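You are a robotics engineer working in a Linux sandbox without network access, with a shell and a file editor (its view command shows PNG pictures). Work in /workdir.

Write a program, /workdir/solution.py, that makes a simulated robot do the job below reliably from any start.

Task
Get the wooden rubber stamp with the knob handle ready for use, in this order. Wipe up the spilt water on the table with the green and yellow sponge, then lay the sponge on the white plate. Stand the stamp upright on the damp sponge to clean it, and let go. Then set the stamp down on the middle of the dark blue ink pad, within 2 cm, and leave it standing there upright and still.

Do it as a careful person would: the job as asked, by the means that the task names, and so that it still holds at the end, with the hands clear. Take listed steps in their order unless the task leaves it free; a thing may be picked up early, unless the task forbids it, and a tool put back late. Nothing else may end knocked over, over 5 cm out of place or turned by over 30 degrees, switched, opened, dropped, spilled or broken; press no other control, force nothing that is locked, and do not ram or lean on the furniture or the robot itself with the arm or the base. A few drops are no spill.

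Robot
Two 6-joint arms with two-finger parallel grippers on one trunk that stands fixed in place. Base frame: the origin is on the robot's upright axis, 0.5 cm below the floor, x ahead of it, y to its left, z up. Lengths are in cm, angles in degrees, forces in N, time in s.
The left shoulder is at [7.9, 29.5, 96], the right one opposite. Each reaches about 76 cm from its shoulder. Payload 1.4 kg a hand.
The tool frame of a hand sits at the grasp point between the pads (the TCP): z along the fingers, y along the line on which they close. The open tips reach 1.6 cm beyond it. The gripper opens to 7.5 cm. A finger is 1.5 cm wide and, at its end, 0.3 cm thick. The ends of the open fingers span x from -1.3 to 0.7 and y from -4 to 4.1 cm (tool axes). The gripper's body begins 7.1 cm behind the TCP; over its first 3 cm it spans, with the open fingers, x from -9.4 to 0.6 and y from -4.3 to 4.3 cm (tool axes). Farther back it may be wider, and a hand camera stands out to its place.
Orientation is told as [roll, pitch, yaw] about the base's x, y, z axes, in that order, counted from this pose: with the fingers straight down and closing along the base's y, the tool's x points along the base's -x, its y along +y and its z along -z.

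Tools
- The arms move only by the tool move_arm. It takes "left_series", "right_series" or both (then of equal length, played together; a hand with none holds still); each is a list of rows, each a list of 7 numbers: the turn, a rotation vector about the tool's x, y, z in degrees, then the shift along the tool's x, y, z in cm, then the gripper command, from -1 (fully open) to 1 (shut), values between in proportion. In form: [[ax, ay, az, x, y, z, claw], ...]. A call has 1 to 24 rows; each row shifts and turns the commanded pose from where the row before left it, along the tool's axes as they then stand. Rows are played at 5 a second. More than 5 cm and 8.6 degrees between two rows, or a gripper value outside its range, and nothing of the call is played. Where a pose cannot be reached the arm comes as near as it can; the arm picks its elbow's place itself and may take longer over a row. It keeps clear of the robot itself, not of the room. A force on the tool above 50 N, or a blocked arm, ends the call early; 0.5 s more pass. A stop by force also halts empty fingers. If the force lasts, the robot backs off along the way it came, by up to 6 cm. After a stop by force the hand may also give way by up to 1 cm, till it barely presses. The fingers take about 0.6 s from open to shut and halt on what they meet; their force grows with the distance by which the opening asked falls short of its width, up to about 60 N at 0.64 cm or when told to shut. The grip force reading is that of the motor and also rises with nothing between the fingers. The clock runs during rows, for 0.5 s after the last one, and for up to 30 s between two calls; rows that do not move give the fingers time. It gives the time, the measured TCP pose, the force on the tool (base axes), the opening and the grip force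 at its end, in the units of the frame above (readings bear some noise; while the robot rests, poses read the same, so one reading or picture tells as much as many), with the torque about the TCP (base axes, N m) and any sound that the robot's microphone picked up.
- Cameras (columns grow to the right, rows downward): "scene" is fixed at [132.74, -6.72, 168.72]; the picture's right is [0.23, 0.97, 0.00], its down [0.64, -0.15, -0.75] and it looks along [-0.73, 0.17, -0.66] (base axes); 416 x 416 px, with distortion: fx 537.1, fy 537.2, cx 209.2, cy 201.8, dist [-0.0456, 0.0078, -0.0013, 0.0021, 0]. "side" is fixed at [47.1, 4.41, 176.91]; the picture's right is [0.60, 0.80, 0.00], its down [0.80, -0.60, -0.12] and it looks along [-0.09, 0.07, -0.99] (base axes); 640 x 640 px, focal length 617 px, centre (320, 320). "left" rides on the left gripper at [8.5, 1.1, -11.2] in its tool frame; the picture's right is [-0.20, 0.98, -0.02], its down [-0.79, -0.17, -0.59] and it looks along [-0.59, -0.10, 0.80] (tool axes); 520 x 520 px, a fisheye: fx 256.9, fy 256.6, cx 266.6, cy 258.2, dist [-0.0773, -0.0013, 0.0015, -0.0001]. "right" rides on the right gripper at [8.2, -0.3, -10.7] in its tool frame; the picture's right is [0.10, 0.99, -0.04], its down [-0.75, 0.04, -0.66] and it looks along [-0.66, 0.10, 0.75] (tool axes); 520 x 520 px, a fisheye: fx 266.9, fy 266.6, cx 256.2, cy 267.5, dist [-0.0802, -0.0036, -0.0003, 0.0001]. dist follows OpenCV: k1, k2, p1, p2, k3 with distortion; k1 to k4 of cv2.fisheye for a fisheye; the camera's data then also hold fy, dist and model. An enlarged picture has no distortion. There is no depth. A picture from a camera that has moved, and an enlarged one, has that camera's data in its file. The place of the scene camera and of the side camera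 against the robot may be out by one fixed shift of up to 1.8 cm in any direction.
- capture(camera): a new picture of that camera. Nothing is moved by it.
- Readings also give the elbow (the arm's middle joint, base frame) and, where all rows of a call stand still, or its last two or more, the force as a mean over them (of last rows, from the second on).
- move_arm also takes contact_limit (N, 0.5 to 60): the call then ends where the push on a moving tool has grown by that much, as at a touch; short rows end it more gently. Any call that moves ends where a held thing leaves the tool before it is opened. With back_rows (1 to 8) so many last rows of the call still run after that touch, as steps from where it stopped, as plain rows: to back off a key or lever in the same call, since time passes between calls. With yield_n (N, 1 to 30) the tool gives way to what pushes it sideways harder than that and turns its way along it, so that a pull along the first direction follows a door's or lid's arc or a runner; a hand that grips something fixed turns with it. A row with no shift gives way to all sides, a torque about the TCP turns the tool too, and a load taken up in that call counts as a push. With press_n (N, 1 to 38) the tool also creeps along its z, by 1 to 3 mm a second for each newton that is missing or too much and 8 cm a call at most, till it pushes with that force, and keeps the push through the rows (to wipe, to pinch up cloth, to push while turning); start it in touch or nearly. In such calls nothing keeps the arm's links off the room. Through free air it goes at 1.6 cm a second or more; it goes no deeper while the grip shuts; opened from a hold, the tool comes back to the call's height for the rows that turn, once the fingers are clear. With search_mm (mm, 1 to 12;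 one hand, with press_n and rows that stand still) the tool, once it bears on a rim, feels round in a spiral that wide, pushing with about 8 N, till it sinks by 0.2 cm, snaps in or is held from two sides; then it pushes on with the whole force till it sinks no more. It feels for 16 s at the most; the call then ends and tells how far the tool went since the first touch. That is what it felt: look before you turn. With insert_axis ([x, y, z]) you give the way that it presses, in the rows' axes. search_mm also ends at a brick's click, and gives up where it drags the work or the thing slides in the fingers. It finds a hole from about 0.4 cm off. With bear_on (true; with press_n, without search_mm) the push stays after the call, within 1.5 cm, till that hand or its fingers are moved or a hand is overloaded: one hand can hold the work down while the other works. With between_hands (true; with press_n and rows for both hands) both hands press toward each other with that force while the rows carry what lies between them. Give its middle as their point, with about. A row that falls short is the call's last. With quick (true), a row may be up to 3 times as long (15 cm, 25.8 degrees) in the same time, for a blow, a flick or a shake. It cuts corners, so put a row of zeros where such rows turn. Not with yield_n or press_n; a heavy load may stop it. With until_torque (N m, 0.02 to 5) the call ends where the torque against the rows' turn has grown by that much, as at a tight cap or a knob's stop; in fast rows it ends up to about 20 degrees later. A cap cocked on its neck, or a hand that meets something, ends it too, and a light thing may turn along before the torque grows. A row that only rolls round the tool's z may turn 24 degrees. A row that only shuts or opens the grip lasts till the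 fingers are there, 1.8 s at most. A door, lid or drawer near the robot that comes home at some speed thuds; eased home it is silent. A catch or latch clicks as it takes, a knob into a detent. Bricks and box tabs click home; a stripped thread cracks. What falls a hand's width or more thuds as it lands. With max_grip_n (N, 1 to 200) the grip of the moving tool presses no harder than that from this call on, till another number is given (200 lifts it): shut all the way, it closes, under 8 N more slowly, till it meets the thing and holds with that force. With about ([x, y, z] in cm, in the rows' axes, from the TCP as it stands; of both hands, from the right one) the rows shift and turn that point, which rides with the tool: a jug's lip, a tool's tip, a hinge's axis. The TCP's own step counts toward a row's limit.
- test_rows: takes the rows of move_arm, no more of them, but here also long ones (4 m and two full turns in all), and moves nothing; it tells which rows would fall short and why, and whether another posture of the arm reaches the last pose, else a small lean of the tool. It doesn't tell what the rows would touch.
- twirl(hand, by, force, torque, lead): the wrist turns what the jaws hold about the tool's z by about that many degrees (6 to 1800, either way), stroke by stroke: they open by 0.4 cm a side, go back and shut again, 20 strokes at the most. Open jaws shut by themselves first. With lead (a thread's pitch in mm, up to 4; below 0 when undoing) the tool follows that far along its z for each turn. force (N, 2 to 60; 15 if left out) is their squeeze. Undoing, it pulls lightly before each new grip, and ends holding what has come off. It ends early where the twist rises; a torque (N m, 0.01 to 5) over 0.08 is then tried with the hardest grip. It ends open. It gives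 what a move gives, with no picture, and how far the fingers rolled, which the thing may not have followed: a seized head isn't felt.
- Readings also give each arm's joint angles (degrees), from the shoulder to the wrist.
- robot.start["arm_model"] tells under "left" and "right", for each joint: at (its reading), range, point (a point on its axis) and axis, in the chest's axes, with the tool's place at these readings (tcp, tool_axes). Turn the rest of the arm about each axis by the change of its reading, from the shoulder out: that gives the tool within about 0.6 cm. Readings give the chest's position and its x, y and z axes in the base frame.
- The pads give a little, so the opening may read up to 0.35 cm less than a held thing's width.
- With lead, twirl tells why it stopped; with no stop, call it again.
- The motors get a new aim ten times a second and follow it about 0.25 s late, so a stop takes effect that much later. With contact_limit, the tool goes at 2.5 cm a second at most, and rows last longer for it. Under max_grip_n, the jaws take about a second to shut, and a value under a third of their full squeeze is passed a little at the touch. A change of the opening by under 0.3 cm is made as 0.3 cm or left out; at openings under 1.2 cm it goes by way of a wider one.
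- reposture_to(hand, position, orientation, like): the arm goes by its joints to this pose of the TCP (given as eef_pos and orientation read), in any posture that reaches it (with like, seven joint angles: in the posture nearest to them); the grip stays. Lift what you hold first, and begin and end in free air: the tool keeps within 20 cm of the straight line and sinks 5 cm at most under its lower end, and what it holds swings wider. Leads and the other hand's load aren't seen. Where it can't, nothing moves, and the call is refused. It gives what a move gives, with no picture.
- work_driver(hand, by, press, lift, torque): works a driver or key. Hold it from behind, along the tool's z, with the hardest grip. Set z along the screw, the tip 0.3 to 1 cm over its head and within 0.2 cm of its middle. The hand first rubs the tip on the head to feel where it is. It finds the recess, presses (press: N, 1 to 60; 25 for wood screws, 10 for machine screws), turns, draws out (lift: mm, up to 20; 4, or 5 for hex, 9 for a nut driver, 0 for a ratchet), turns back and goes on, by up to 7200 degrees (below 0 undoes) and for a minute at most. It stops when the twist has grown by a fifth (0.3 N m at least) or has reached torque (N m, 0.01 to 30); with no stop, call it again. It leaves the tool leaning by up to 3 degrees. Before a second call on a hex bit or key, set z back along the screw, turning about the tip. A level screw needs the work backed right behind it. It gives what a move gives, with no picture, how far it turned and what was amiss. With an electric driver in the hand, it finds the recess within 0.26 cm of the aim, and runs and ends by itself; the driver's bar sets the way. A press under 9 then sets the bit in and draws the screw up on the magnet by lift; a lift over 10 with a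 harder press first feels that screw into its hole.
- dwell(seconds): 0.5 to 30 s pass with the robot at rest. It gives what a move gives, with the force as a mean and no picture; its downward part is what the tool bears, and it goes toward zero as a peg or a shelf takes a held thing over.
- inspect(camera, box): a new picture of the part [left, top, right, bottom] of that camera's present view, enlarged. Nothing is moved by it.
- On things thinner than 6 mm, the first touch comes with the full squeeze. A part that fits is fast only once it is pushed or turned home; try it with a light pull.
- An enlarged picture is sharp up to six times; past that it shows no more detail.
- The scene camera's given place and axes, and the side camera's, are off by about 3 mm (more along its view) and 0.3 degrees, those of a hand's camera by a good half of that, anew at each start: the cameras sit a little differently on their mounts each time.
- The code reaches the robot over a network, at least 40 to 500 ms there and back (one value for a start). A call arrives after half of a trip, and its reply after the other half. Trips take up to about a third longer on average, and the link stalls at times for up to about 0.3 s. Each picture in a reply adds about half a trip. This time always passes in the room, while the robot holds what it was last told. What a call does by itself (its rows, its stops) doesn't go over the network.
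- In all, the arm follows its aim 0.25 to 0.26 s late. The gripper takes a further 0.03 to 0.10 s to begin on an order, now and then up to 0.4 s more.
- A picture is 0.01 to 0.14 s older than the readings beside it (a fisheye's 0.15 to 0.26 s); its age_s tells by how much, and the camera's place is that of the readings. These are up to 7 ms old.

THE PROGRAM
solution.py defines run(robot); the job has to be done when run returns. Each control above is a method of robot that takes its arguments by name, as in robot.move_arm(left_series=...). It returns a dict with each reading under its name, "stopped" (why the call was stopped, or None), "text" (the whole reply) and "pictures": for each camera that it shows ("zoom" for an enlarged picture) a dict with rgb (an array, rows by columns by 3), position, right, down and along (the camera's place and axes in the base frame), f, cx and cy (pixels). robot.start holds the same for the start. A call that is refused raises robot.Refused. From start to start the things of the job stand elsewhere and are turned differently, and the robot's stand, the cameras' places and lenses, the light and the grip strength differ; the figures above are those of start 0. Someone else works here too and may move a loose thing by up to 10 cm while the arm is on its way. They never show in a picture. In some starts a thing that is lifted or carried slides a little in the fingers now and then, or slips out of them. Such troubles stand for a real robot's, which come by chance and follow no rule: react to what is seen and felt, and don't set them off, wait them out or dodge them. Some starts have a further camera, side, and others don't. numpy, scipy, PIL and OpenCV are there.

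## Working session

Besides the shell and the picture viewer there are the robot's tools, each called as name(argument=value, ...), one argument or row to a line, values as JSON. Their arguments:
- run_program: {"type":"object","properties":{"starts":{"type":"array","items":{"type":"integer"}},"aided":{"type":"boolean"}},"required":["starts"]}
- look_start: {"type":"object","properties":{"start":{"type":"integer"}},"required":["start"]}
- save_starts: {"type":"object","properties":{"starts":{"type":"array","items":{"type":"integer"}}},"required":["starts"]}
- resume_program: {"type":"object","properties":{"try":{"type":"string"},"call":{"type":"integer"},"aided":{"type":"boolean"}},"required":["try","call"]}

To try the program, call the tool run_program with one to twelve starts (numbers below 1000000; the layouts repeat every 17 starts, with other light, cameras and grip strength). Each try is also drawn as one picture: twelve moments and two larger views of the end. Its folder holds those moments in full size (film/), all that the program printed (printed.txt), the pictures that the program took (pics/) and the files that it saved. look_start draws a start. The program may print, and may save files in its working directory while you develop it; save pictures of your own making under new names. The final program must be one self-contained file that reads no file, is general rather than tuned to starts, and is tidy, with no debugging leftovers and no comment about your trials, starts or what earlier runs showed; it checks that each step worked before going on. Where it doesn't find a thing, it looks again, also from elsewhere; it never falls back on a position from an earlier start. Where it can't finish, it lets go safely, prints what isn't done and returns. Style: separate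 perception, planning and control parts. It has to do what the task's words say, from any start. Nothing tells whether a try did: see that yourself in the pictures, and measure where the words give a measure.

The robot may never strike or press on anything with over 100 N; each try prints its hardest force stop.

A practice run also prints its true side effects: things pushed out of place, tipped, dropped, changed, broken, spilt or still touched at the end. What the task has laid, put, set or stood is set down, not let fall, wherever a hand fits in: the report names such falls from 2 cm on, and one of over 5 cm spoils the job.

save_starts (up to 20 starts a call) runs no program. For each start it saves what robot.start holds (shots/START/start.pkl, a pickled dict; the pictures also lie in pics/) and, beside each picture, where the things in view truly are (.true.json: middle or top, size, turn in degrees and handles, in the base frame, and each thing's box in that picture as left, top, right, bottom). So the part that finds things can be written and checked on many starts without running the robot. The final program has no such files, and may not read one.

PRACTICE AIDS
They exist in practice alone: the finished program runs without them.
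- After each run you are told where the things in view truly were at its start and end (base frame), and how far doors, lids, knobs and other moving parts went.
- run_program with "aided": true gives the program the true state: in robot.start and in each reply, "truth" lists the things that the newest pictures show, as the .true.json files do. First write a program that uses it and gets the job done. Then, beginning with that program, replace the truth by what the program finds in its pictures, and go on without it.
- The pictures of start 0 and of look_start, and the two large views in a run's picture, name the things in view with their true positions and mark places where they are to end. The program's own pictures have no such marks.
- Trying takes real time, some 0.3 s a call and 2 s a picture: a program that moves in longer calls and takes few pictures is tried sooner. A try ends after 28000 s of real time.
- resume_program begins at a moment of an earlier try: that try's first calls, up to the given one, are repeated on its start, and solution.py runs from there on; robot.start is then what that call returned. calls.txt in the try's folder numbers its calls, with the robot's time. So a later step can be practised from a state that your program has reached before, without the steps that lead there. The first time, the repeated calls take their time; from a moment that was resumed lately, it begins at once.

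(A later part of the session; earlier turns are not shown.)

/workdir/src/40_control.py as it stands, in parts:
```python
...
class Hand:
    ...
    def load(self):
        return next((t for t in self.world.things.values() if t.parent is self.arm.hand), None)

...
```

```bash
cd /workdir && grep -n "Trying" runs/013_start134/debug.txt | head -3; awk 'NR>=95 && NR<=160' runs/013_start134/debug.txt | cut -c1-220
```

```text
75:Trying again: the right hand is held up
86:Trying again: the right hand is held up
97:Trying again: the right hand is held up
197 t183 r take>move><genexpr> n22 p[ 7.39  5.43 89.12] e[-14.88  13.21   1.2 ] T8 F[1.5, -2.9, -0.3] o7.49 g0.0 
   look 202: pla 0.75 | pad 0.93 | spo 0.97 | sta 0.92 cpu 1.1
Trying again: the right hand is held up
204 t187 r recover>let_go>raise_aim n2 p[ 7.32  5.28 89.11] e[-14.95  13.06   0.29] T8 F[2.2, -1.3, -1.3] o7.49 g0.0 
205 t187 r recover>let_go>move><genexpr> n11 p[ 7.32  5.28 89.11] e[ 0.48  1.23 -6.87] T28 F[1.1, -2.0, -0.1] o7.49 g0.1 
   look 209: pla 0.59 | pad 0.66 | spo 0.70 | sta 0.58 cpu 4.1
210 t193 r find>clear>park>travel><genexpr> n18 p[ 7.34  5.16 89.05] e[-12.66  37.72 -10.72] T20 F[0.1, 0.5, -0.1] o7.49 g0.0 
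211 t194 r find>clear>park>travel><genexpr> n24 p[ 7.33  5.16 89.05] e[-11.83  35.44 -10.05] T20 F[0.3, -2.2, 0.9] o7.49 g0.1 
212 t195 r find>clear>park>travel><genexpr> n2 p[ 9.25  5.34 89.56] e[-10.75  37.9  -10.21] T20 F[-0.7, 2.9, -0.5] o7.49 g0.1 
213 t197 r take>travel><genexpr> n16 p[ 6.53  9.6  89.19] e[-15.62  17.57  -2.5 ] T8 F[2.6, -8.0, -1.3] o7.49 g0.0 
   look 218: pla 0.76 | pad 0.93 | spo 0.97 | sta 0.92 cpu 1.0
219 t200 r take>move><genexpr> n24 p[ 6.53  9.6  89.2 ] e[-14.96  16.52   1.22] T9 F[1.5, -4.7, -1.2] o7.49 g0.0 
220 t201 r take>move><genexpr> n2 p[ 7.16  9.57 89.25] e[-15.11  17.34   1.33] T8 F[-0.6, -2.6, -0.5] o7.49 g0.1 
   look 225: pla 0.75 | pad 0.93 | spo 0.97 | sta 0.93 cpu 1.0
Trying again: the right hand is held up
227 t205 r recover>let_go>raise_aim n3 p[ 7.13  9.07 89.42] e[-15.14  16.84   0.47] T8 F[0.4, -0.8, -2.2] o7.49 g0.1 
228 t206 r recover>let_go>move><genexpr> n13 p[ 6.43  9.27 89.61] e[-0.25  1.27 -6.72] T24 F[0.7, -3.4, -3.0] o7.49 g0.1 
   look 232: pla 0.57 | pad 0.65 | spo 0.70 | sta 0.57 cpu 3.9
233 t211 r find>clear>park>travel><genexpr> n19 p[ 6.65  8.94 88.76] e[-13.35  41.5  -11.01] T20 F[0.8, 1.9, 1.3] o7.49 g0.0 
234 t212 r find>clear>park>travel><genexpr> n24 p[ 6.64  8.93 88.77] e[-10.99  34.47  -9.08] T19 F[0.2, 4.1, 0.9] o7.49 g0.1 
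235 t214 r find>clear>park>travel><genexpr> n4 p[13.21  8.83 91.72] e[-6.79 41.39 -8.05] T20 F[-1.0, -2.2, -1.6] o7.49 g0.1 
236 t216 r take>travel><genexpr> n16 p[ 5.89 17.53 90.3 ] e[-16.25  25.5   -1.4 ] T8 F[0.1, 1.6, -0.4] o7.49 g0.1 
   look 241: pla 0.71 | pad 0.93 | spo 0.97 | sta 0.91 cpu 1.1
242 t219 r take>move><genexpr> n20 p[ 5.84 17.52 90.29] e[-8.33 12.7   1.19] T17 F[0.0, -2.6, 0.0] o7.49 g0.0 
243 t222 r take>move><genexpr> n15 p[18.76 10.24 89.34] e[-3.51 18.01  1.42] T8 F[-0.6, 0.4, -0.9] o7.49 g0.0 
   look 248: pla 0.69 | pad 0.93 | spo 0.97 | sta 0.92 cpu 1.0
Trying again: the right hand is held up
250 t226 r recover>let_go>raise_aim n3 p[18.66  9.91 90.06] e[-3.61 17.68  1.02] T8 F[0.4, 0.1, -0.8] o7.49 g0.1 
251 t228 r recover>let_go>move><genexpr> n10 p[11.28 20.06 94.03] e[-7.   10.82 -2.96] T15 F[-0.4, 3.2, 2.1] o7.49 g0.0 
   look 255: pla 0.72 | pad 0.94 | spo 0.95 | sta 0.88 cpu 1.3
256 t231 r find>clear>park>travel><genexpr> n22 p[11.25 20.06 94.01] e[-8.75 52.62 -5.76] T20 F[1.4, -3.3, 0.4] o7.49 g0.1 
257 t232 r find>clear>park>travel><genexpr> n24 p[11.25 20.06 94.01] e[-5.93 34.68 -3.82] T19 F[-0.1, -1.9, 0.3] o7.49 g0.1 
258 t234 r find>clear>park>travel><genexpr> n8 p[27.35 13.05 97.56] e[ 7.35 45.61 -2.21] T20 F[1.6, 6.7, 1.1] o7.49 g0.0 
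259 t236 r take>travel><genexpr> n19 p[27.67 15.91 99.4 ] e[ 5.53 23.88  7.71] T8 F[-3.0, -7.4, -2.4] o7.49 g0.0 
   look 264: pla 0.68 | pad 0.93 | spo 0.97 | sta 0.87 cpu 1.0
265 t239 r take>move><genexpr> n17 p[27.62 16.14 99.46] e[ 2.61 12.08  5.76] T15 F[0.7, -3.5, -0.5] o7.49 g0.0 
266 t242 r take>move><genexpr> n14 p[27.39  4.78 91.93] e[ 5.11 12.55  4.02] T8 F[0.9, 3.3, 0.8] o7.49 g0.0 
   look 271: pla 0.74 | pad 0.93 | spo 0.96 | sta 0.89 cpu 0.7
Trying again: the right hand is held up
273 t246 r recover>let_go>raise_aim n5 p[27.09  4.35 95.31] e[ 4.81 12.12  3.69] T8 F[-1.3, -1.6, -3.4] o7.49 g0.0 
   look 277: pla 0.77 | pad 0.94 | spo 0.88 | sta 0.92 cpu 0.6
278 t251 r find>clear>park>travel><genexpr> n16 p[ 28.98 -20.49 102.59] e[ 8.93 11.81  2.64] T21 F[-0.1, 0.3, -0.7] o7.49 g0.1 
279 t254 r find>clear>park>travel><genexpr> n9 p[ 29.04 -20.44 102.6 ] e[ 8.99 11.86  2.65] T21 F[1.4, 2.8, 3.1] o7.49 g0.0 
280 t257 r take>travel><genexpr> n11 p[27.03  4.29 96.52] e[ 4.84 12.08  4.47] T9 F[-4.4, -7.2, -4.0] o7.49 g0.1 
   look 285: pla 0.81 | pad 0.94 | spo 0.96 | sta 0.95 cpu 0.7
286 t262 r take>move><genexpr> n15 p[27.37  4.97 92.32] e[ 5.06 12.54  4.06] T8 F[1.3, 4.8, 0.6] o7.49 g0.1 
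   look 291: pla 0.74 | pad 0.93 | spo 0.96 | sta 0.90 cpu 0.7
Trying again: the right hand is held up
293 t266 r recover>let_go>raise_aim n5 p[27.06  4.55 95.72] e[ 4.75 12.12  3.68] T8 F[0.3, -0.4, -2.1] o7.49 g0.0 
   look 297: pla 0.78 | pad 0.94 | spo 0.88 | sta 0.94 cpu 0.5
298 t271 r find>clear>park>travel><genexpr> n16 p[ 29.03 -20.47 102.58] e[ 8.99 11.78  2.6 ] T21 F[2.8, 2.2, 1.0] o7.49 g0.0 
299 t274 r find>clear>park>travel><genexpr> n9 p[ 29.   -20.41 102.7 ] e[ 8.96 11.84  2.72] T21 F[1.2, 1.1, 2.6] o7.49 g0.0 
300 t277 r take>travel><genexpr> n11 p[27.    4.34 96.67] e[ 4.79 12.14  4.52] T9 F[-4.2, -7.7, -3.4] o7.49 g0.1 
   look 305: pla 0.81 | pad 0.94 | spo 0.96 | sta 0.95 cpu 0.7
306 t282 r take>move><genexpr> n15 p[27.36  5.06 92.36] e[ 5.03 12.64  4.04] T8 F[-0.3, 0.1, 0.1] o7.49 g0.1 
   look 311: pla 0.74 | pad 0.93 | spo 0.96 | sta 0.90 cpu 0.7
Trying again: the right hand is held up
313 t287 r recover>let_go>raise_aim n5 p[27.12  4.59 95.64] e[ 4.79 12.17  3.57] T8 F[-0.4, 0.8, -1.6] o7.49 g0.1 
   look 317: pla 0.78 | pad 0.94 | spo 0.88 | sta 0.93 cpu 0.5
318 t292 r find>clear>park>travel><genexpr> n16 p[ 29.02 -20.38 102.57] e[ 8.96 11.87  2.63] T21 F[2.7, 2.9, 0.9] o7.49 g0.1 
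319 t294 r find>clear>park>travel><genexpr> n9 p[ 29.12 -20.36 102.7 ] e[ 9.06 11.89  2.76] T21 F[1.7, 1.8, 1.2] o7.49 g0.1 
320 t298 r take>travel><genexpr> n11 p[27.04  4.34 96.64] e[ 4.8  12.1   4.57] T9 F[-1.2, -4.1, -1.1] o7.49 g0.0 
   look 325: pla 0.82 | pad 0.94 | spo 0.96 | sta 0.95 cpu 0.6
326 t302 r take>move><genexpr> n15 p[27.38  5.1  92.35] e[ 5.03 12.64  4.07] T8 F[4.8, 7.7, 2.2] o7.49 g0.1 
   look 331: pla 0.74 | pad 0.93 | spo 0.96 | sta 0.90 cpu 0.7
Trying again: the right hand is held up
```

View /workdir/runs/013_start134/film.png

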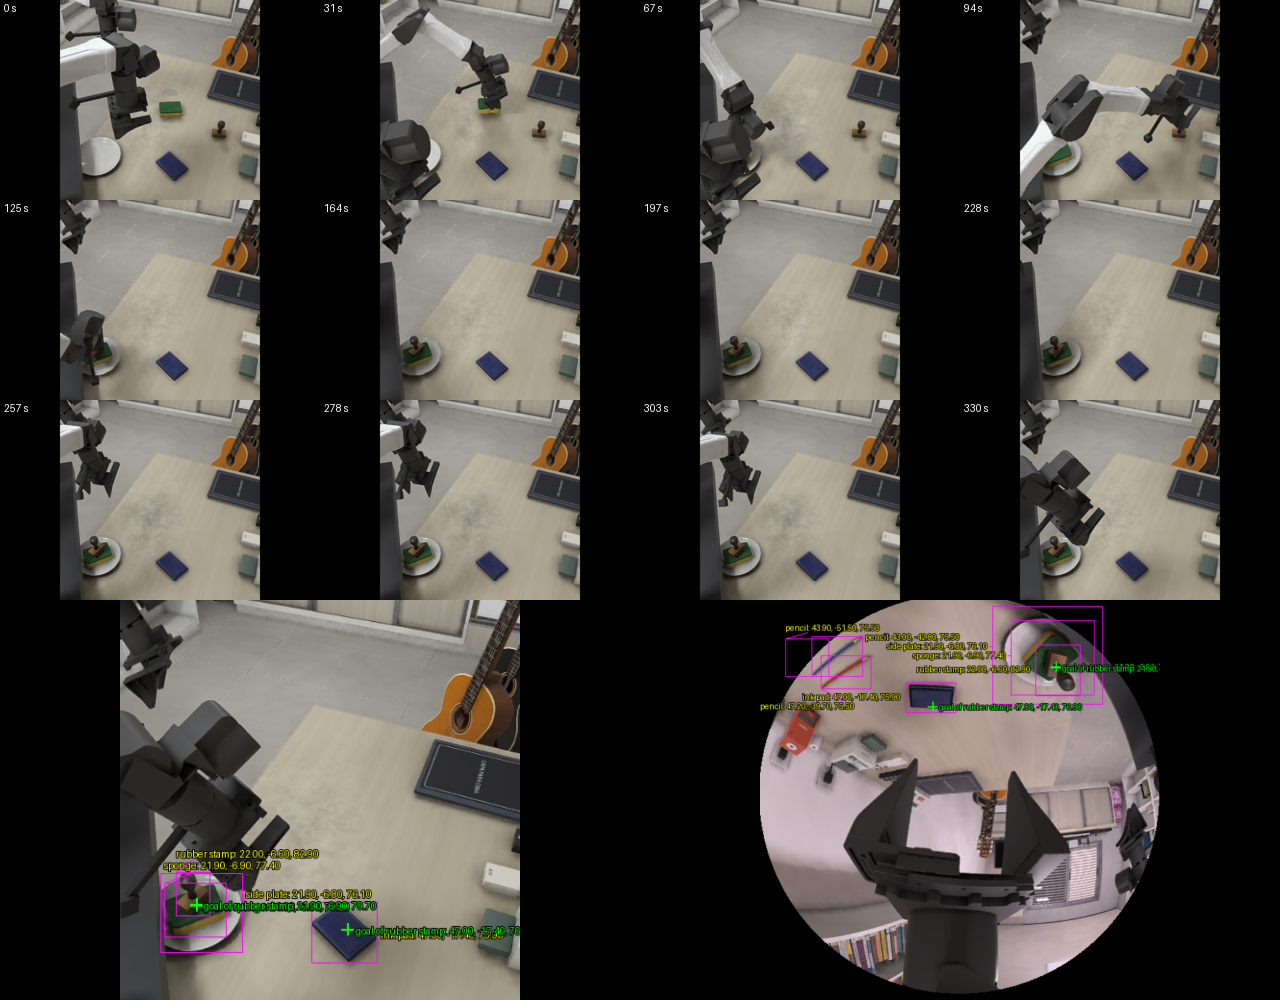

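```bash
cd /workdir && awk 'NR>=40 && NR<=96' runs/013_start134/debug.txt | cut -c1-260
```

```text
86 t81 l set_down>let_go>move><genexpr> n8 p[21.98 -6.87 85.41] e[-0.28  0.09 -0.76] T29 F[-1.4, 1.6, -2.3] o7.49 g0.0 
87 t86 l set_down>park>travel><genexpr> n22 p[ 20.93  31.97 100.21] e[-0.03 -0.01 -0.26] T23 F[0.2, -2.4, -3.4] o7.49 g0.0 
   look 93: pla 0.65 | pad 0.72 | spo 0.75 | sta 0.92 cpu 1.1
94 t94 r take>travel><genexpr> n22 p[ 67.09 -10.25  86.39] e[-0.08 -0.37  0.36] T52 F[-10.0, -3.9, 0.6] o7.49 g0.1 
   look 99: pla 0.81 | pad 0.93 | spo 0.93 | sta 0.95 cpu 0.7
100 t97 r take>move><genexpr> n6 p[68.74 -9.67 83.46] e[-0.07 -0.39  0.34] T53 F[-6.2, -2.5, 2.1] o7.49 g0.0 
   look 105: pla 0.80 | pad 0.92 | spo 0.91 | sta 0.93 cpu 0.7
106 t100 r take>creep><genexpr> n3 p[68.88 -9.26 82.91] e[-0.11 -0.36  0.28] T53 F[-7.2, -2.5, 1.7] o7.49 g0.0 
107 t101 r take>creep><genexpr> n5 p[69.41 -8.97 81.59] e[-0.09 -0.27  0.4 ] T53 F[0.7, -1.0, 1.0] o7.49 g0.1 
108 t103 r take>creep><genexpr> n4 p[69.82 -8.86 80.37] e[-0.09 -0.25  0.34] T53 F[-13.9, -5.6, 1.8] o7.49 g0.1 
109 t105 r take>grip n6 p[70.04 -8.83 80.63] e[ 0.13 -0.22  0.6 ] T53 F[-3.08, -1.29, 0.85] o2.85 g56.7 
110 t107 r take>lift>raise_aim n6 p[69.35 -9.03 81.81] e[-0.56 -0.42 -2.32] T53 F[0.5, -0.9, -3.9] o2.85 g56.3 
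111 t108 r take>lift>raise_aim n3 p[69.44 -9.   83.39] e[-0.47 -0.39 -2.14] T53 F[1.7, 0.6, -3.4] o2.85 g56.6 
   look 116: pla 0.79 | pad 0.92 | spo 0.90 | sta* 0.93 [ 69.6 -10.   81.7] z2.6 tilt 2/ cpu 0.8
117 t114 r set_down>carry>travel><genexpr> n16 p[45.87 -3.12 82.32] e[-0.19 -0.47 -0.98] T50 F[6.7, 2.9, -3.2] o2.85 g56.7 
118 t118 r set_down>carry>travel><genexpr> n16 p[22.85 -7.53 86.73] e[ 0.28 -0.1  -0.22] T53 F[2.5, 0.8, -0.2] o2.85 g57.7 
   look 123: pla 0.76 | pad 0.93 | spo 0.96 | sta* 0.87 [23.2 -8.6 85.1] z6.0 tilt 0/ cpu 0.7
124 t121 r set_down>move><genexpr> n4 p[22.21 -7.05 85.37] e[-0.07 -0.25 -0.21] T53 F[-3.9, -2.5, -0.7] o2.85 g56.8 
125 t122 r set_down>lower>raise_aim n2 p[22.24 -6.96 84.67] e[-0.04 -0.16 -0.11] T53 F[0.8, -0.8, 1.4] o2.85 g57.3 
126 t123 r set_down>lower>raise_aim n2 p[22.26 -6.95 84.4 ] e[-0.02 -0.15 -0.07] T53 F[0.2, -0.9, 2.4] o2.85 g56.9 
127 t124 r set_down>lower>raise_aim n2 p[22.35 -6.8  84.32] e[0.07 0.   0.15] T53 F[1.0, -0.7, 2.5] o2.85 g56.9 
128 t125 r set_down>lower>raise_aim n2 p[22.5  -6.61 84.28] e[0.22 0.19 0.41] T53 F[0.7, -3.3, 3.6] o2.85 g57.8 
   look 133: pla 0.73 | pad 0.93 | spo 0.91 | sta* 0.90 [22.9 -7.5 82.7] z3.6 tilt 2/ cpu 0.9
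134 t129 r set_down>let_go>grip n6 p[22.35 -6.78 83.91] e[0.07 0.02 0.04] T53 F[0.18, -0.95, 0.62] o7.49 g0.1 
135 t131 r set_down>let_go>move><genexpr> n8 p[21.73 -9.2  90.2 ] e[-0.14 -0.04 -0.36] T53 F[-0.5, 0.9, -3.6] o7.49 g0.2 
136 t133 r set_down>park>travel><genexpr> n12 p[ 20.98 -18.89  93.91] e[ 0.96 13.51 -6.02] T20 F[-0.5, 2.5, -2.0] o7.49 g0.1 
137 t134 r find>clear>park>travel><genexpr> n10 p[ 20.98 -18.89  93.91] e[ 0.96 13.51 -6.02] T20 F[0.1, 0.8, -2.5] o7.49 g0.0 
   look 143: pla 0.73 | pad 0.73 | spo 0.72 | sta 0.64 cpu 5.9
144 t142 r find>clear>park>travel><genexpr> n10 p[ 20.98 -18.89  93.91] e[ 0.98 13.67 -5.86] T20 F[-1.1, 0.8, -2.2] o7.49 g0.0 
145 t143 r find>clear>park>travel><genexpr> n10 p[ 20.98 -18.89  93.91] e[ 0.98 13.67 -5.86] T20 F[-0.4, 0.4, -2.1] o7.49 g0.1 
146 t144 r find>clear>park>travel><genexpr> n10 p[ 20.98 -18.89  93.91] e[ 0.98 13.67 -5.86] T20 F[-0.2, 1.1, -2.6] o7.49 g0.0 
147 t147 r take>travel><genexpr> n11 p[ 8.83  3.38 90.05] e[-13.3   11.34  -1.66] T8 F[1.6, -4.6, -1.2] o7.49 g0.0 
   look 152: pla 0.71 | pad 0.93 | spo 0.97 | sta 0.92 cpu 1.0
153 t150 r take>move><genexpr> n19 p[ 6.7   4.53 89.93] e[-15.57  12.3    2.01] T8 F[1.8, -2.5, 0.6] o7.49 g0.1 
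   look 158: pla 0.75 | pad 0.93 | spo 0.97 | sta 0.92 cpu 0.9
Trying again: the right hand is held up
160 t154 r recover>let_go>raise_aim n3 p[ 6.7   4.51 89.94] e[-15.57  12.28   0.31] T8 F[1.5, -0.1, -0.4] o7.49 g0.0 
161 t155 r recover>let_go>move><genexpr> n12 p[ 6.7   4.51 89.94] e[ 0.42  1.3  -6.86] T29 F[1.1, 0.0, 0.4] o7.49 g0.1 
   look 165: pla 0.58 | pad 0.66 | spo 0.70 | sta 0.58 cpu 4.0
166 t160 r find>clear>park>travel><genexpr> n17 p[ 6.89  3.82 89.09] e[-13.11  36.38 -10.68] T20 F[0.0, 0.6, 1.8] o7.49 g0.1 
167 t161 r find>clear>park>travel><genexpr> n24 p[ 6.89  3.82 89.09] e[-12.8   35.58 -10.45] T20 F[0.1, 0.0, 0.8] o7.49 g0.0 
168 t162 r find>clear>park>travel><genexpr> n1 p[ 7.6   3.83 89.07] e[-12.4   36.39 -10.7 ] T20 F[0.3, 0.3, -1.0] o7.49 g0.1 
169 t164 r take>travel><genexpr> n18 p[ 7.17  4.66 88.95] e[-14.96  12.63  -2.75] T8 F[3.5, -6.1, -0.3] o7.49 g0.1 
   look 174: pla 0.75 | pad 0.93 | spo 0.97 | sta 0.91 cpu 0.9
175 t166 r take>move><genexpr> n21 p[ 7.17  4.65 88.95] e[-15.1   12.42   1.03] T8 F[2.0, -3.5, 0.0] o7.49 g0.0 
   look 180: pla 0.74 | pad 0.93 | spo 0.97 | sta 0.91 cpu 0.9
Trying again: the right hand is held up
182 t170 r recover>let_go>raise_aim n2 p[ 7.21  4.42 88.96] e[-15.06  12.19   0.31] T8 F[1.6, -3.0, -2.6] o7.49 g0.1 
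183 t171 r recover>let_go>move><genexpr> n11 p[ 7.21  4.42 88.96] e[ 0.51  1.22 -6.88] T28 F[2.8, -2.8, -2.3] o7.49 g0.1 
   look 187: pla 0.58 | pad 0.65 | spo 0.71 | sta 0.59 cpu 4.2
188 t177 r find>clear>park>travel><genexpr> n17 p[ 7.24  4.47 88.85] e[-12.76  37.03 -10.92] T20 F[-0.2, 1.9, -0.1] o7.49 g0.0 
189 t178 r find>clear>park>travel><genexpr> n24 p[ 7.21  4.47 88.84] e[-12.49  36.22 -10.69] T20 F[1.1, 1.6, 1.2] o7.49 g0.2 
190 t178 r find>clear>park>travel><genexpr> n1 p[ 7.72  4.37 88.79] e[-12.28  36.93 -10.98] T20 F[-0.8, -3.7, -2.6] o7.49 g0.0 
191 t180 r take>travel><genexpr> n18 p[ 7.38  5.43 89.12] e[-14.76  13.4   -2.57] T8 F[1.5, -3.3, -0.7] o7.49 g0.0 
   look 196: pla 0.75 | pad 0.93 | spo 0.97 | sta 0.91 cpu 1.1
197 t183 r take>move><genexpr> n22 p[ 7.39  5.43 89.12] e[-14.88  13.21   1.2 ] T8 F[1.5, -2.9, -0.3] o7.49 g0.0 
   look 202: pla 0.75 | pad 0.93 | spo 0.97 | sta 0.92 cpu 1.1
```

```bash
cd /workdir && python3 - <<'E'
import pickle, numpy as np, glob
np.set_printoptions(precision=2,suppress=True,linewidth=200)
L=pickle.load(open('runs/013_start134/log.pkl','rb'))
for i in (135,136,137,147,160):
    n,kw,r=L[i]; print(i,n,list(r.keys())); print(r['text'][:900]); print(np.array(list(kw.values())[0])); print()
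# all other runs: any 'short'
import re,collections
C=collections.Counter()
for f in sorted(glob.glob('runs/*/log.pkl')):
    L=pickle.load(open(f,'rb'))
    for i,(n,kw,r) in enumerate(L):
        if n=='move_arm':
            t=r['text'].split('\n')[0]
            C[re.sub(r'[-\d.]+','#',t)[:200]]+=1
for k,v in C.most_common(): print(v,k)
E
```

```text
135 move_arm ['stopped', 'text', 'clock', 'left_eef_pos', 'left_orientation', 'left_force', 'left_torque', 'left_opening', 'left_finger_force', 'left_joint angles', 'left_elbow', 'right_eef_pos', 'right_orientation', 'right_force', 'right_torque', 'right_opening', 'right_finger_force', 'right_joint angles', 'right_elbow', "right joints allow a turn about the tool's z of", 'chest position', 'chest axes', 'pictures']
clock: 131.4
left_eef_pos: [20.94, 31.97, 100.32]
left_orientation: [-0.7, -22.8, -13.6]
left_force: [-1.1, -1.6, -2.5]
left_torque: [0.03, -0.06, 0.0]
left_opening: 7.49
left_finger_force: 0.0
left_joint angles: [-12.2, -36.8, 0.0, 124.1, 72.3, 79.6, -24.1]
left_elbow: [-7.5, 27.12, 117.08]
right_eef_pos: [21.73, -9.2, 90.2]
right_orientation: [1.0, -52.4, 80.2]
right_force: [-0.5, 0.9, -3.6]
right_torque: [0.04, -0.07, 0.0]
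right_opening: 7.49
right_finger_force: 0.2
right_joint angles: [36.2, -28.4, 0.0, 155.4, 10.6, 55.7, -30.9]
right_elbow: [-2.5, -36.2, 119.21]
right joints allow a turn about the tool's z of: [160.0, -90.0]
chest position: [-0.01, -0.01, 96.0]
chest axes: [[1.0, 0.0, 0.0], [0.0, 1.0, 0.0], [0.0, 0.0, 1.0]]
[[ 0.04 -0.   -0.01 -0.23 -0.01 -0.33 -1.  ]
 [ 0.08 -0.   -0.01 -0.44 -0.   -0.66 -1.  ]
 [ 0.1  -0.   -0.02 -0.66  0.   -0.99 -1.  ]
 [ 0.01 -0.01  0.01 -0.65  0.02 -0.99 -1.  ]
 [-0.01 -0.02  0.02 -0.65  0.02 -0.98 -1.  ]
 [-0.01 -0.02  0.02 -0.65  0.02 -0.99 -1.  ]
 [-0.01 -0.01  0.01 -0.43  0.02 -0.66 -1.  ]
 [-0.   -0.01  0.01 -0.21  0.01 -0.33 -1.  ]]

136 move_arm ['stopped', 'text', 'clock', 'left_eef_pos', 'left_orientation', 'left_force', 'left_torque', 'left_opening', 'left_finger_force', 'left_joint angles', 'left_elbow', 'right_eef_pos', 'right_orientation', 'right_force', 'right_torque', 'right_opening', 'right_finger_force', 'right_joint angles', 'right_elbow', 'right hand out of reach, approached as far as the arm can', "right joints allow a turn about the tool's z of", 'chest position', 'chest axes', 'pictures']
clock: 133.3
left_eef_pos: [20.94, 31.97, 100.32]
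left_orientation: [-0.7, -22.8, -13.6]
left_force: [-0.5, -1.6, -2.4]
left_torque: [0.04, -0.06, 0.03]
left_opening: 7.49
left_finger_force: 0.1
left_joint angles: [-12.2, -36.8, 0.0, 124.1, 72.3, 79.6, -24.1]
left_elbow: [-7.5, 27.12, 117.08]
right_eef_pos: [20.98, -18.89, 93.91]
right_orientation: [2.5, -39.5, 52.0]
right_force: [-0.5, 2.5, -2.0]
right_torque: [0.03, -0.08, 0.08]
right_opening: 7.49
right_finger_force: 0.1
right_joint angles: [24.2, -46.8, 0.0, 147.1, 44.6, 70.4, -22.4]
right_elbow: [-9.71, -37.1, 114.11]
right hand out of reach, approached as far as the arm can: row 6 (row 6: the arm would meet the robot's body; short by 1.8 cm and 5.0 degrees)
right joints allow a turn about the tool's z of: [0.0, -100.0]
chest position: [-0.01, -0.01, 96.0]
chest axes: [[1.0, 0.0, 0.0], [0.0, 1.0, 0.0], [0.0, 0.0, 1.0]]
[[ 1.6   1.1   1.56  0.26 -0.04 -0.77 -1.  ]
 [ 3.18  2.17  3.16  0.57 -0.12 -1.54 -1.  ]
 [ 4.65  3.23  4.84  0.9  -0.38 -2.28 -1.  ]
 [ 4.47  2.99  4.94  0.87 -0.66 -2.26 -1.  ]
 [ 4.27  2.93  5.09  0.86 -0.94 -2.17 -1.  ]
 [ 4.07  2.95  5.22  0.87 -1.16 -2.06 -1.  ]
 [ 3.85  2.99  5.35  0.86 -1.37 -1.94 -1.  ]
 [ 3.62  3.05  5.47  0.8  -1.6  -1.8  -1.  ]
 [ 3.38  3.1   5.54  0.71 -1.78 -1.65 -1.  ]
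 [ 3.12  3.15  5.58  0.61 -1.94 -1.5  -1.  ]
 [ 1.94  2.14  3.72  0.32 -1.39 -0.9  -1.  ]
 [ 0.92  1.08  1.86  0.14 -0.71 -0.42 -1.  ]]

137 move_arm ['stopped', 'text', 'clock', 'left_eef_pos', 'left_orientation', 'left_force', 'left_torque', 'left_opening', 'left_finger_force', 'left_joint angles', 'left_elbow', 'right_eef_pos', 'right_orientation', 'right_force', 'right_torque', 'right_opening', 'right_finger_force', 'right_joint angles', 'right_elbow', 'right hand out of reach, approached as far as the arm can', "right joints allow a turn about the tool's z of", 'chest position', 'chest axes', 'pictures']
clock: 134.2
left_eef_pos: [20.94, 31.97, 100.32]
left_orientation: [-0.7, -22.8, -13.6]
left_force: [-0.2, -2.5, -2.9]
left_torque: [0.01, -0.05, 0.02]
left_opening: 7.49
left_finger_force: 0.1
left_joint angles: [-12.2, -36.8, 0.0, 124.1, 72.3, 79.6, -24.1]
left_elbow: [-7.5, 27.12, 117.08]
right_eef_pos: [20.98, -18.89, 93.91]
right_orientation: [2.5, -39.5, 52.0]
right_force: [0.1, 0.8, -2.5]
right_torque: [0.08, -0.06, 0.03]
right_opening: 7.49
right_finger_force: 0.0
right_joint angles: [24.2, -46.8, 0.0, 147.1, 44.5, 70.4, -22.4]
right_elbow: [-9.71, -37.1, 114.11]
right hand out of reach, approached as far as the arm can: row 1 (row 1: the arm would meet the robot's body; short by 1.4 cm and 4.0 degrees)
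right joints allow a turn about the tool's z of: [0.0, -100.0]
chest position: [-0.01, -0.01, 96.0]
chest axes: [[1.0, 0.0, 0.0], [0.0, 1.0, 0.0], [0.0, 0.0, 1.0]]
[[-1.19 -1.83 -3.32 -0.35  1.15  0.77 -1.  ]
 [-1.49 -1.83 -3.24 -0.31  1.16  0.77 -1.  ]
 [-1.49 -1.83 -3.24 -0.35  1.12  0.81 -1.  ]
 [-2.85 -2.66 -4.59 -0.4   1.72  1.18 -1.  ]
 [-2.85 -2.66 -4.59 -0.48  1.62  1.28 -1.  ]
 [ 1.44  1.33  2.36  0.4  -0.65 -0.78 -1.  ]
 [ 3.2   3.1   5.47  0.68 -1.75 -1.61 -1.  ]
 [ 2.82  3.14  5.56  0.58 -1.9  -1.47 -1.  ]
 [ 1.67  2.12  3.74  0.3  -1.35 -0.89 -1.  ]
 [ 0.76  1.07  1.88  0.13 -0.7  -0.42 -1.  ]]

147 move_arm ['stopped', 'text', 'clock', 'left_eef_pos', 'left_orientation', 'left_force', 'left_torque', 'left_opening', 'left_finger_force', 'left_joint angles', 'left_elbow', 'right_eef_pos', 'right_orientation', 'right_force', 'right_torque', 'right_opening', 'right_finger_force', 'right_joint angles', 'right_elbow', "right joints allow a turn about the tool's z of", 'chest position', 'chest axes', 'pictures']
clock: 147.0
left_eef_pos: [20.94, 31.98, 100.32]
left_orientation: [-0.7, -22.8, -13.6]
left_force: [-0.2, -1.4, -2.8]
left_torque: [0.05, -0.07, 0.01]
left_opening: 7.49
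left_finger_force: 0.0
left_joint angles: [-12.2, -36.8, 0.0, 124.1, 72.3, 79.6, -24.1]
left_elbow: [-7.5, 27.12, 117.08]
right_eef_pos: [8.83, 3.38, 90.05]
right_orientation: [-14.0, -22.9, 100.9]
right_force: [1.6, -4.6, -1.2]
right_torque: [0.05, 0.04, 0.05]
right_opening: 7.49
right_finger_force: 0.0
right_joint angles: [91.3, 3.9, 0.0, 120.8, 30.6, 100.1, -9.0]
right_elbow: [5.9, -26.22, 122.32]
right joints allow a turn about the tool's z of: [80.0, -30.0]
chest position: [-0.01, -0.01, 96.0]
chest axes: [[1.0, 0.0, 0.0], [0.0, 1.0, 0.0], [0.0, 0.0, 1.0]]
[[-2.02 -0.64 -5.37 -1.64  1.49  1.7  -1.  ]
 [-2.38 -0.61 -5.24 -1.37  2.01  1.62 -1.  ]
 [-2.38 -0.61 -5.24 -1.52  1.81  1.71 -1.  ]
 [-2.82 -0.42 -5.09 -0.85  2.59  1.43 -1.  ]
 [-2.82 -0.42 -5.09 -1.06  2.43  1.56 -1.  ]
 [-2.82 -0.42 -5.09 -1.26  2.25  1.69 -1.  ]
 [-1.38  2.03 -3.06 -0.88  1.82  1.15 -1.  ]
 [-1.38  2.03 -3.06 -1.01  1.74  1.16 -1.  ]
 [ 1.1   6.37 -1.84 -1.69  1.    1.15 -1.  ]
 [ 1.27  4.03 -1.52 -1.22  0.65  0.63 -1.  ]
 [ 0.79  1.93 -0.84 -0.64  0.31  0.26 -1.  ]]

160 move_arm ['stopped', 'text', 'clock', 'left_eef_pos', 'left_orientation', 'left_force', 'left_torque', 'left_opening', 'left_finger_force', 'left_joint angles', 'left_elbow', 'right_eef_pos', 'right_orientation', 'right_force', 'right_torque', 'right_opening', 'right_finger_force', 'right_joint angles', 'right_elbow', 'right hand out of reach, approached as far as the arm can', "right joints allow a turn about the tool's z of", 'the right forearm leant on something, up to 5 N', 'chest position', 'chest axes', 'pictures']
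clock: 153.8
left_eef_pos: [20.94, 31.98, 100.32]
left_orientation: [-0.7, -22.8, -13.6]
left_force: [-0.9, -1.6, -2.8]
left_torque: [0.05, -0.02, 0.03]
left_opening: 7.49
left_finger_force: 0.1
left_joint angles: [-12.2, -36.8, 0.0, 124.1, 72.3, 79.6, -24.1]
left_elbow: [-7.5, 27.12, 117.08]
right_eef_pos: [6.7, 4.51, 89.94]
right_orientation: [-17.0, -24.2, 106.9]
right_force: [1.5, -0.1, -0.4]
right_torque: [0.07, 0.09, 0.01]
right_opening: 7.49
right_finger_force: 0.0
right_joint angles: [96.0, 4.7, 0.0, 121.1, 27.4, 102.3, -10.1]
right_elbow: [5.61, -25.89, 122.3]
right hand out of reach, approached as far as the arm can: row 2 (row 2: the arm would meet the robot's body; short by 0.6 cm and 0.0 degrees)
right joints allow a turn about the tool's z of: [80.0, 0.0]
the right forearm leant on something, up to 5 N
chest position: [-0.01, -0.01, 96.0]
chest axes: [[1.0, 0.0, 0.0], [0.0,
[[ 0.    0.    0.   -0.08 -0.01 -0.57 -1.  ]
 [ 0.    0.    0.   -0.08 -0.01 -0.57 -1.  ]
 [ 0.    0.    0.   -0.08 -0.01 -0.57 -1.  ]]
Traceback (most recent call last):
  File "<stdin>", line 11, in <module>
ValueError: too many values to unpack (expected 3)
```

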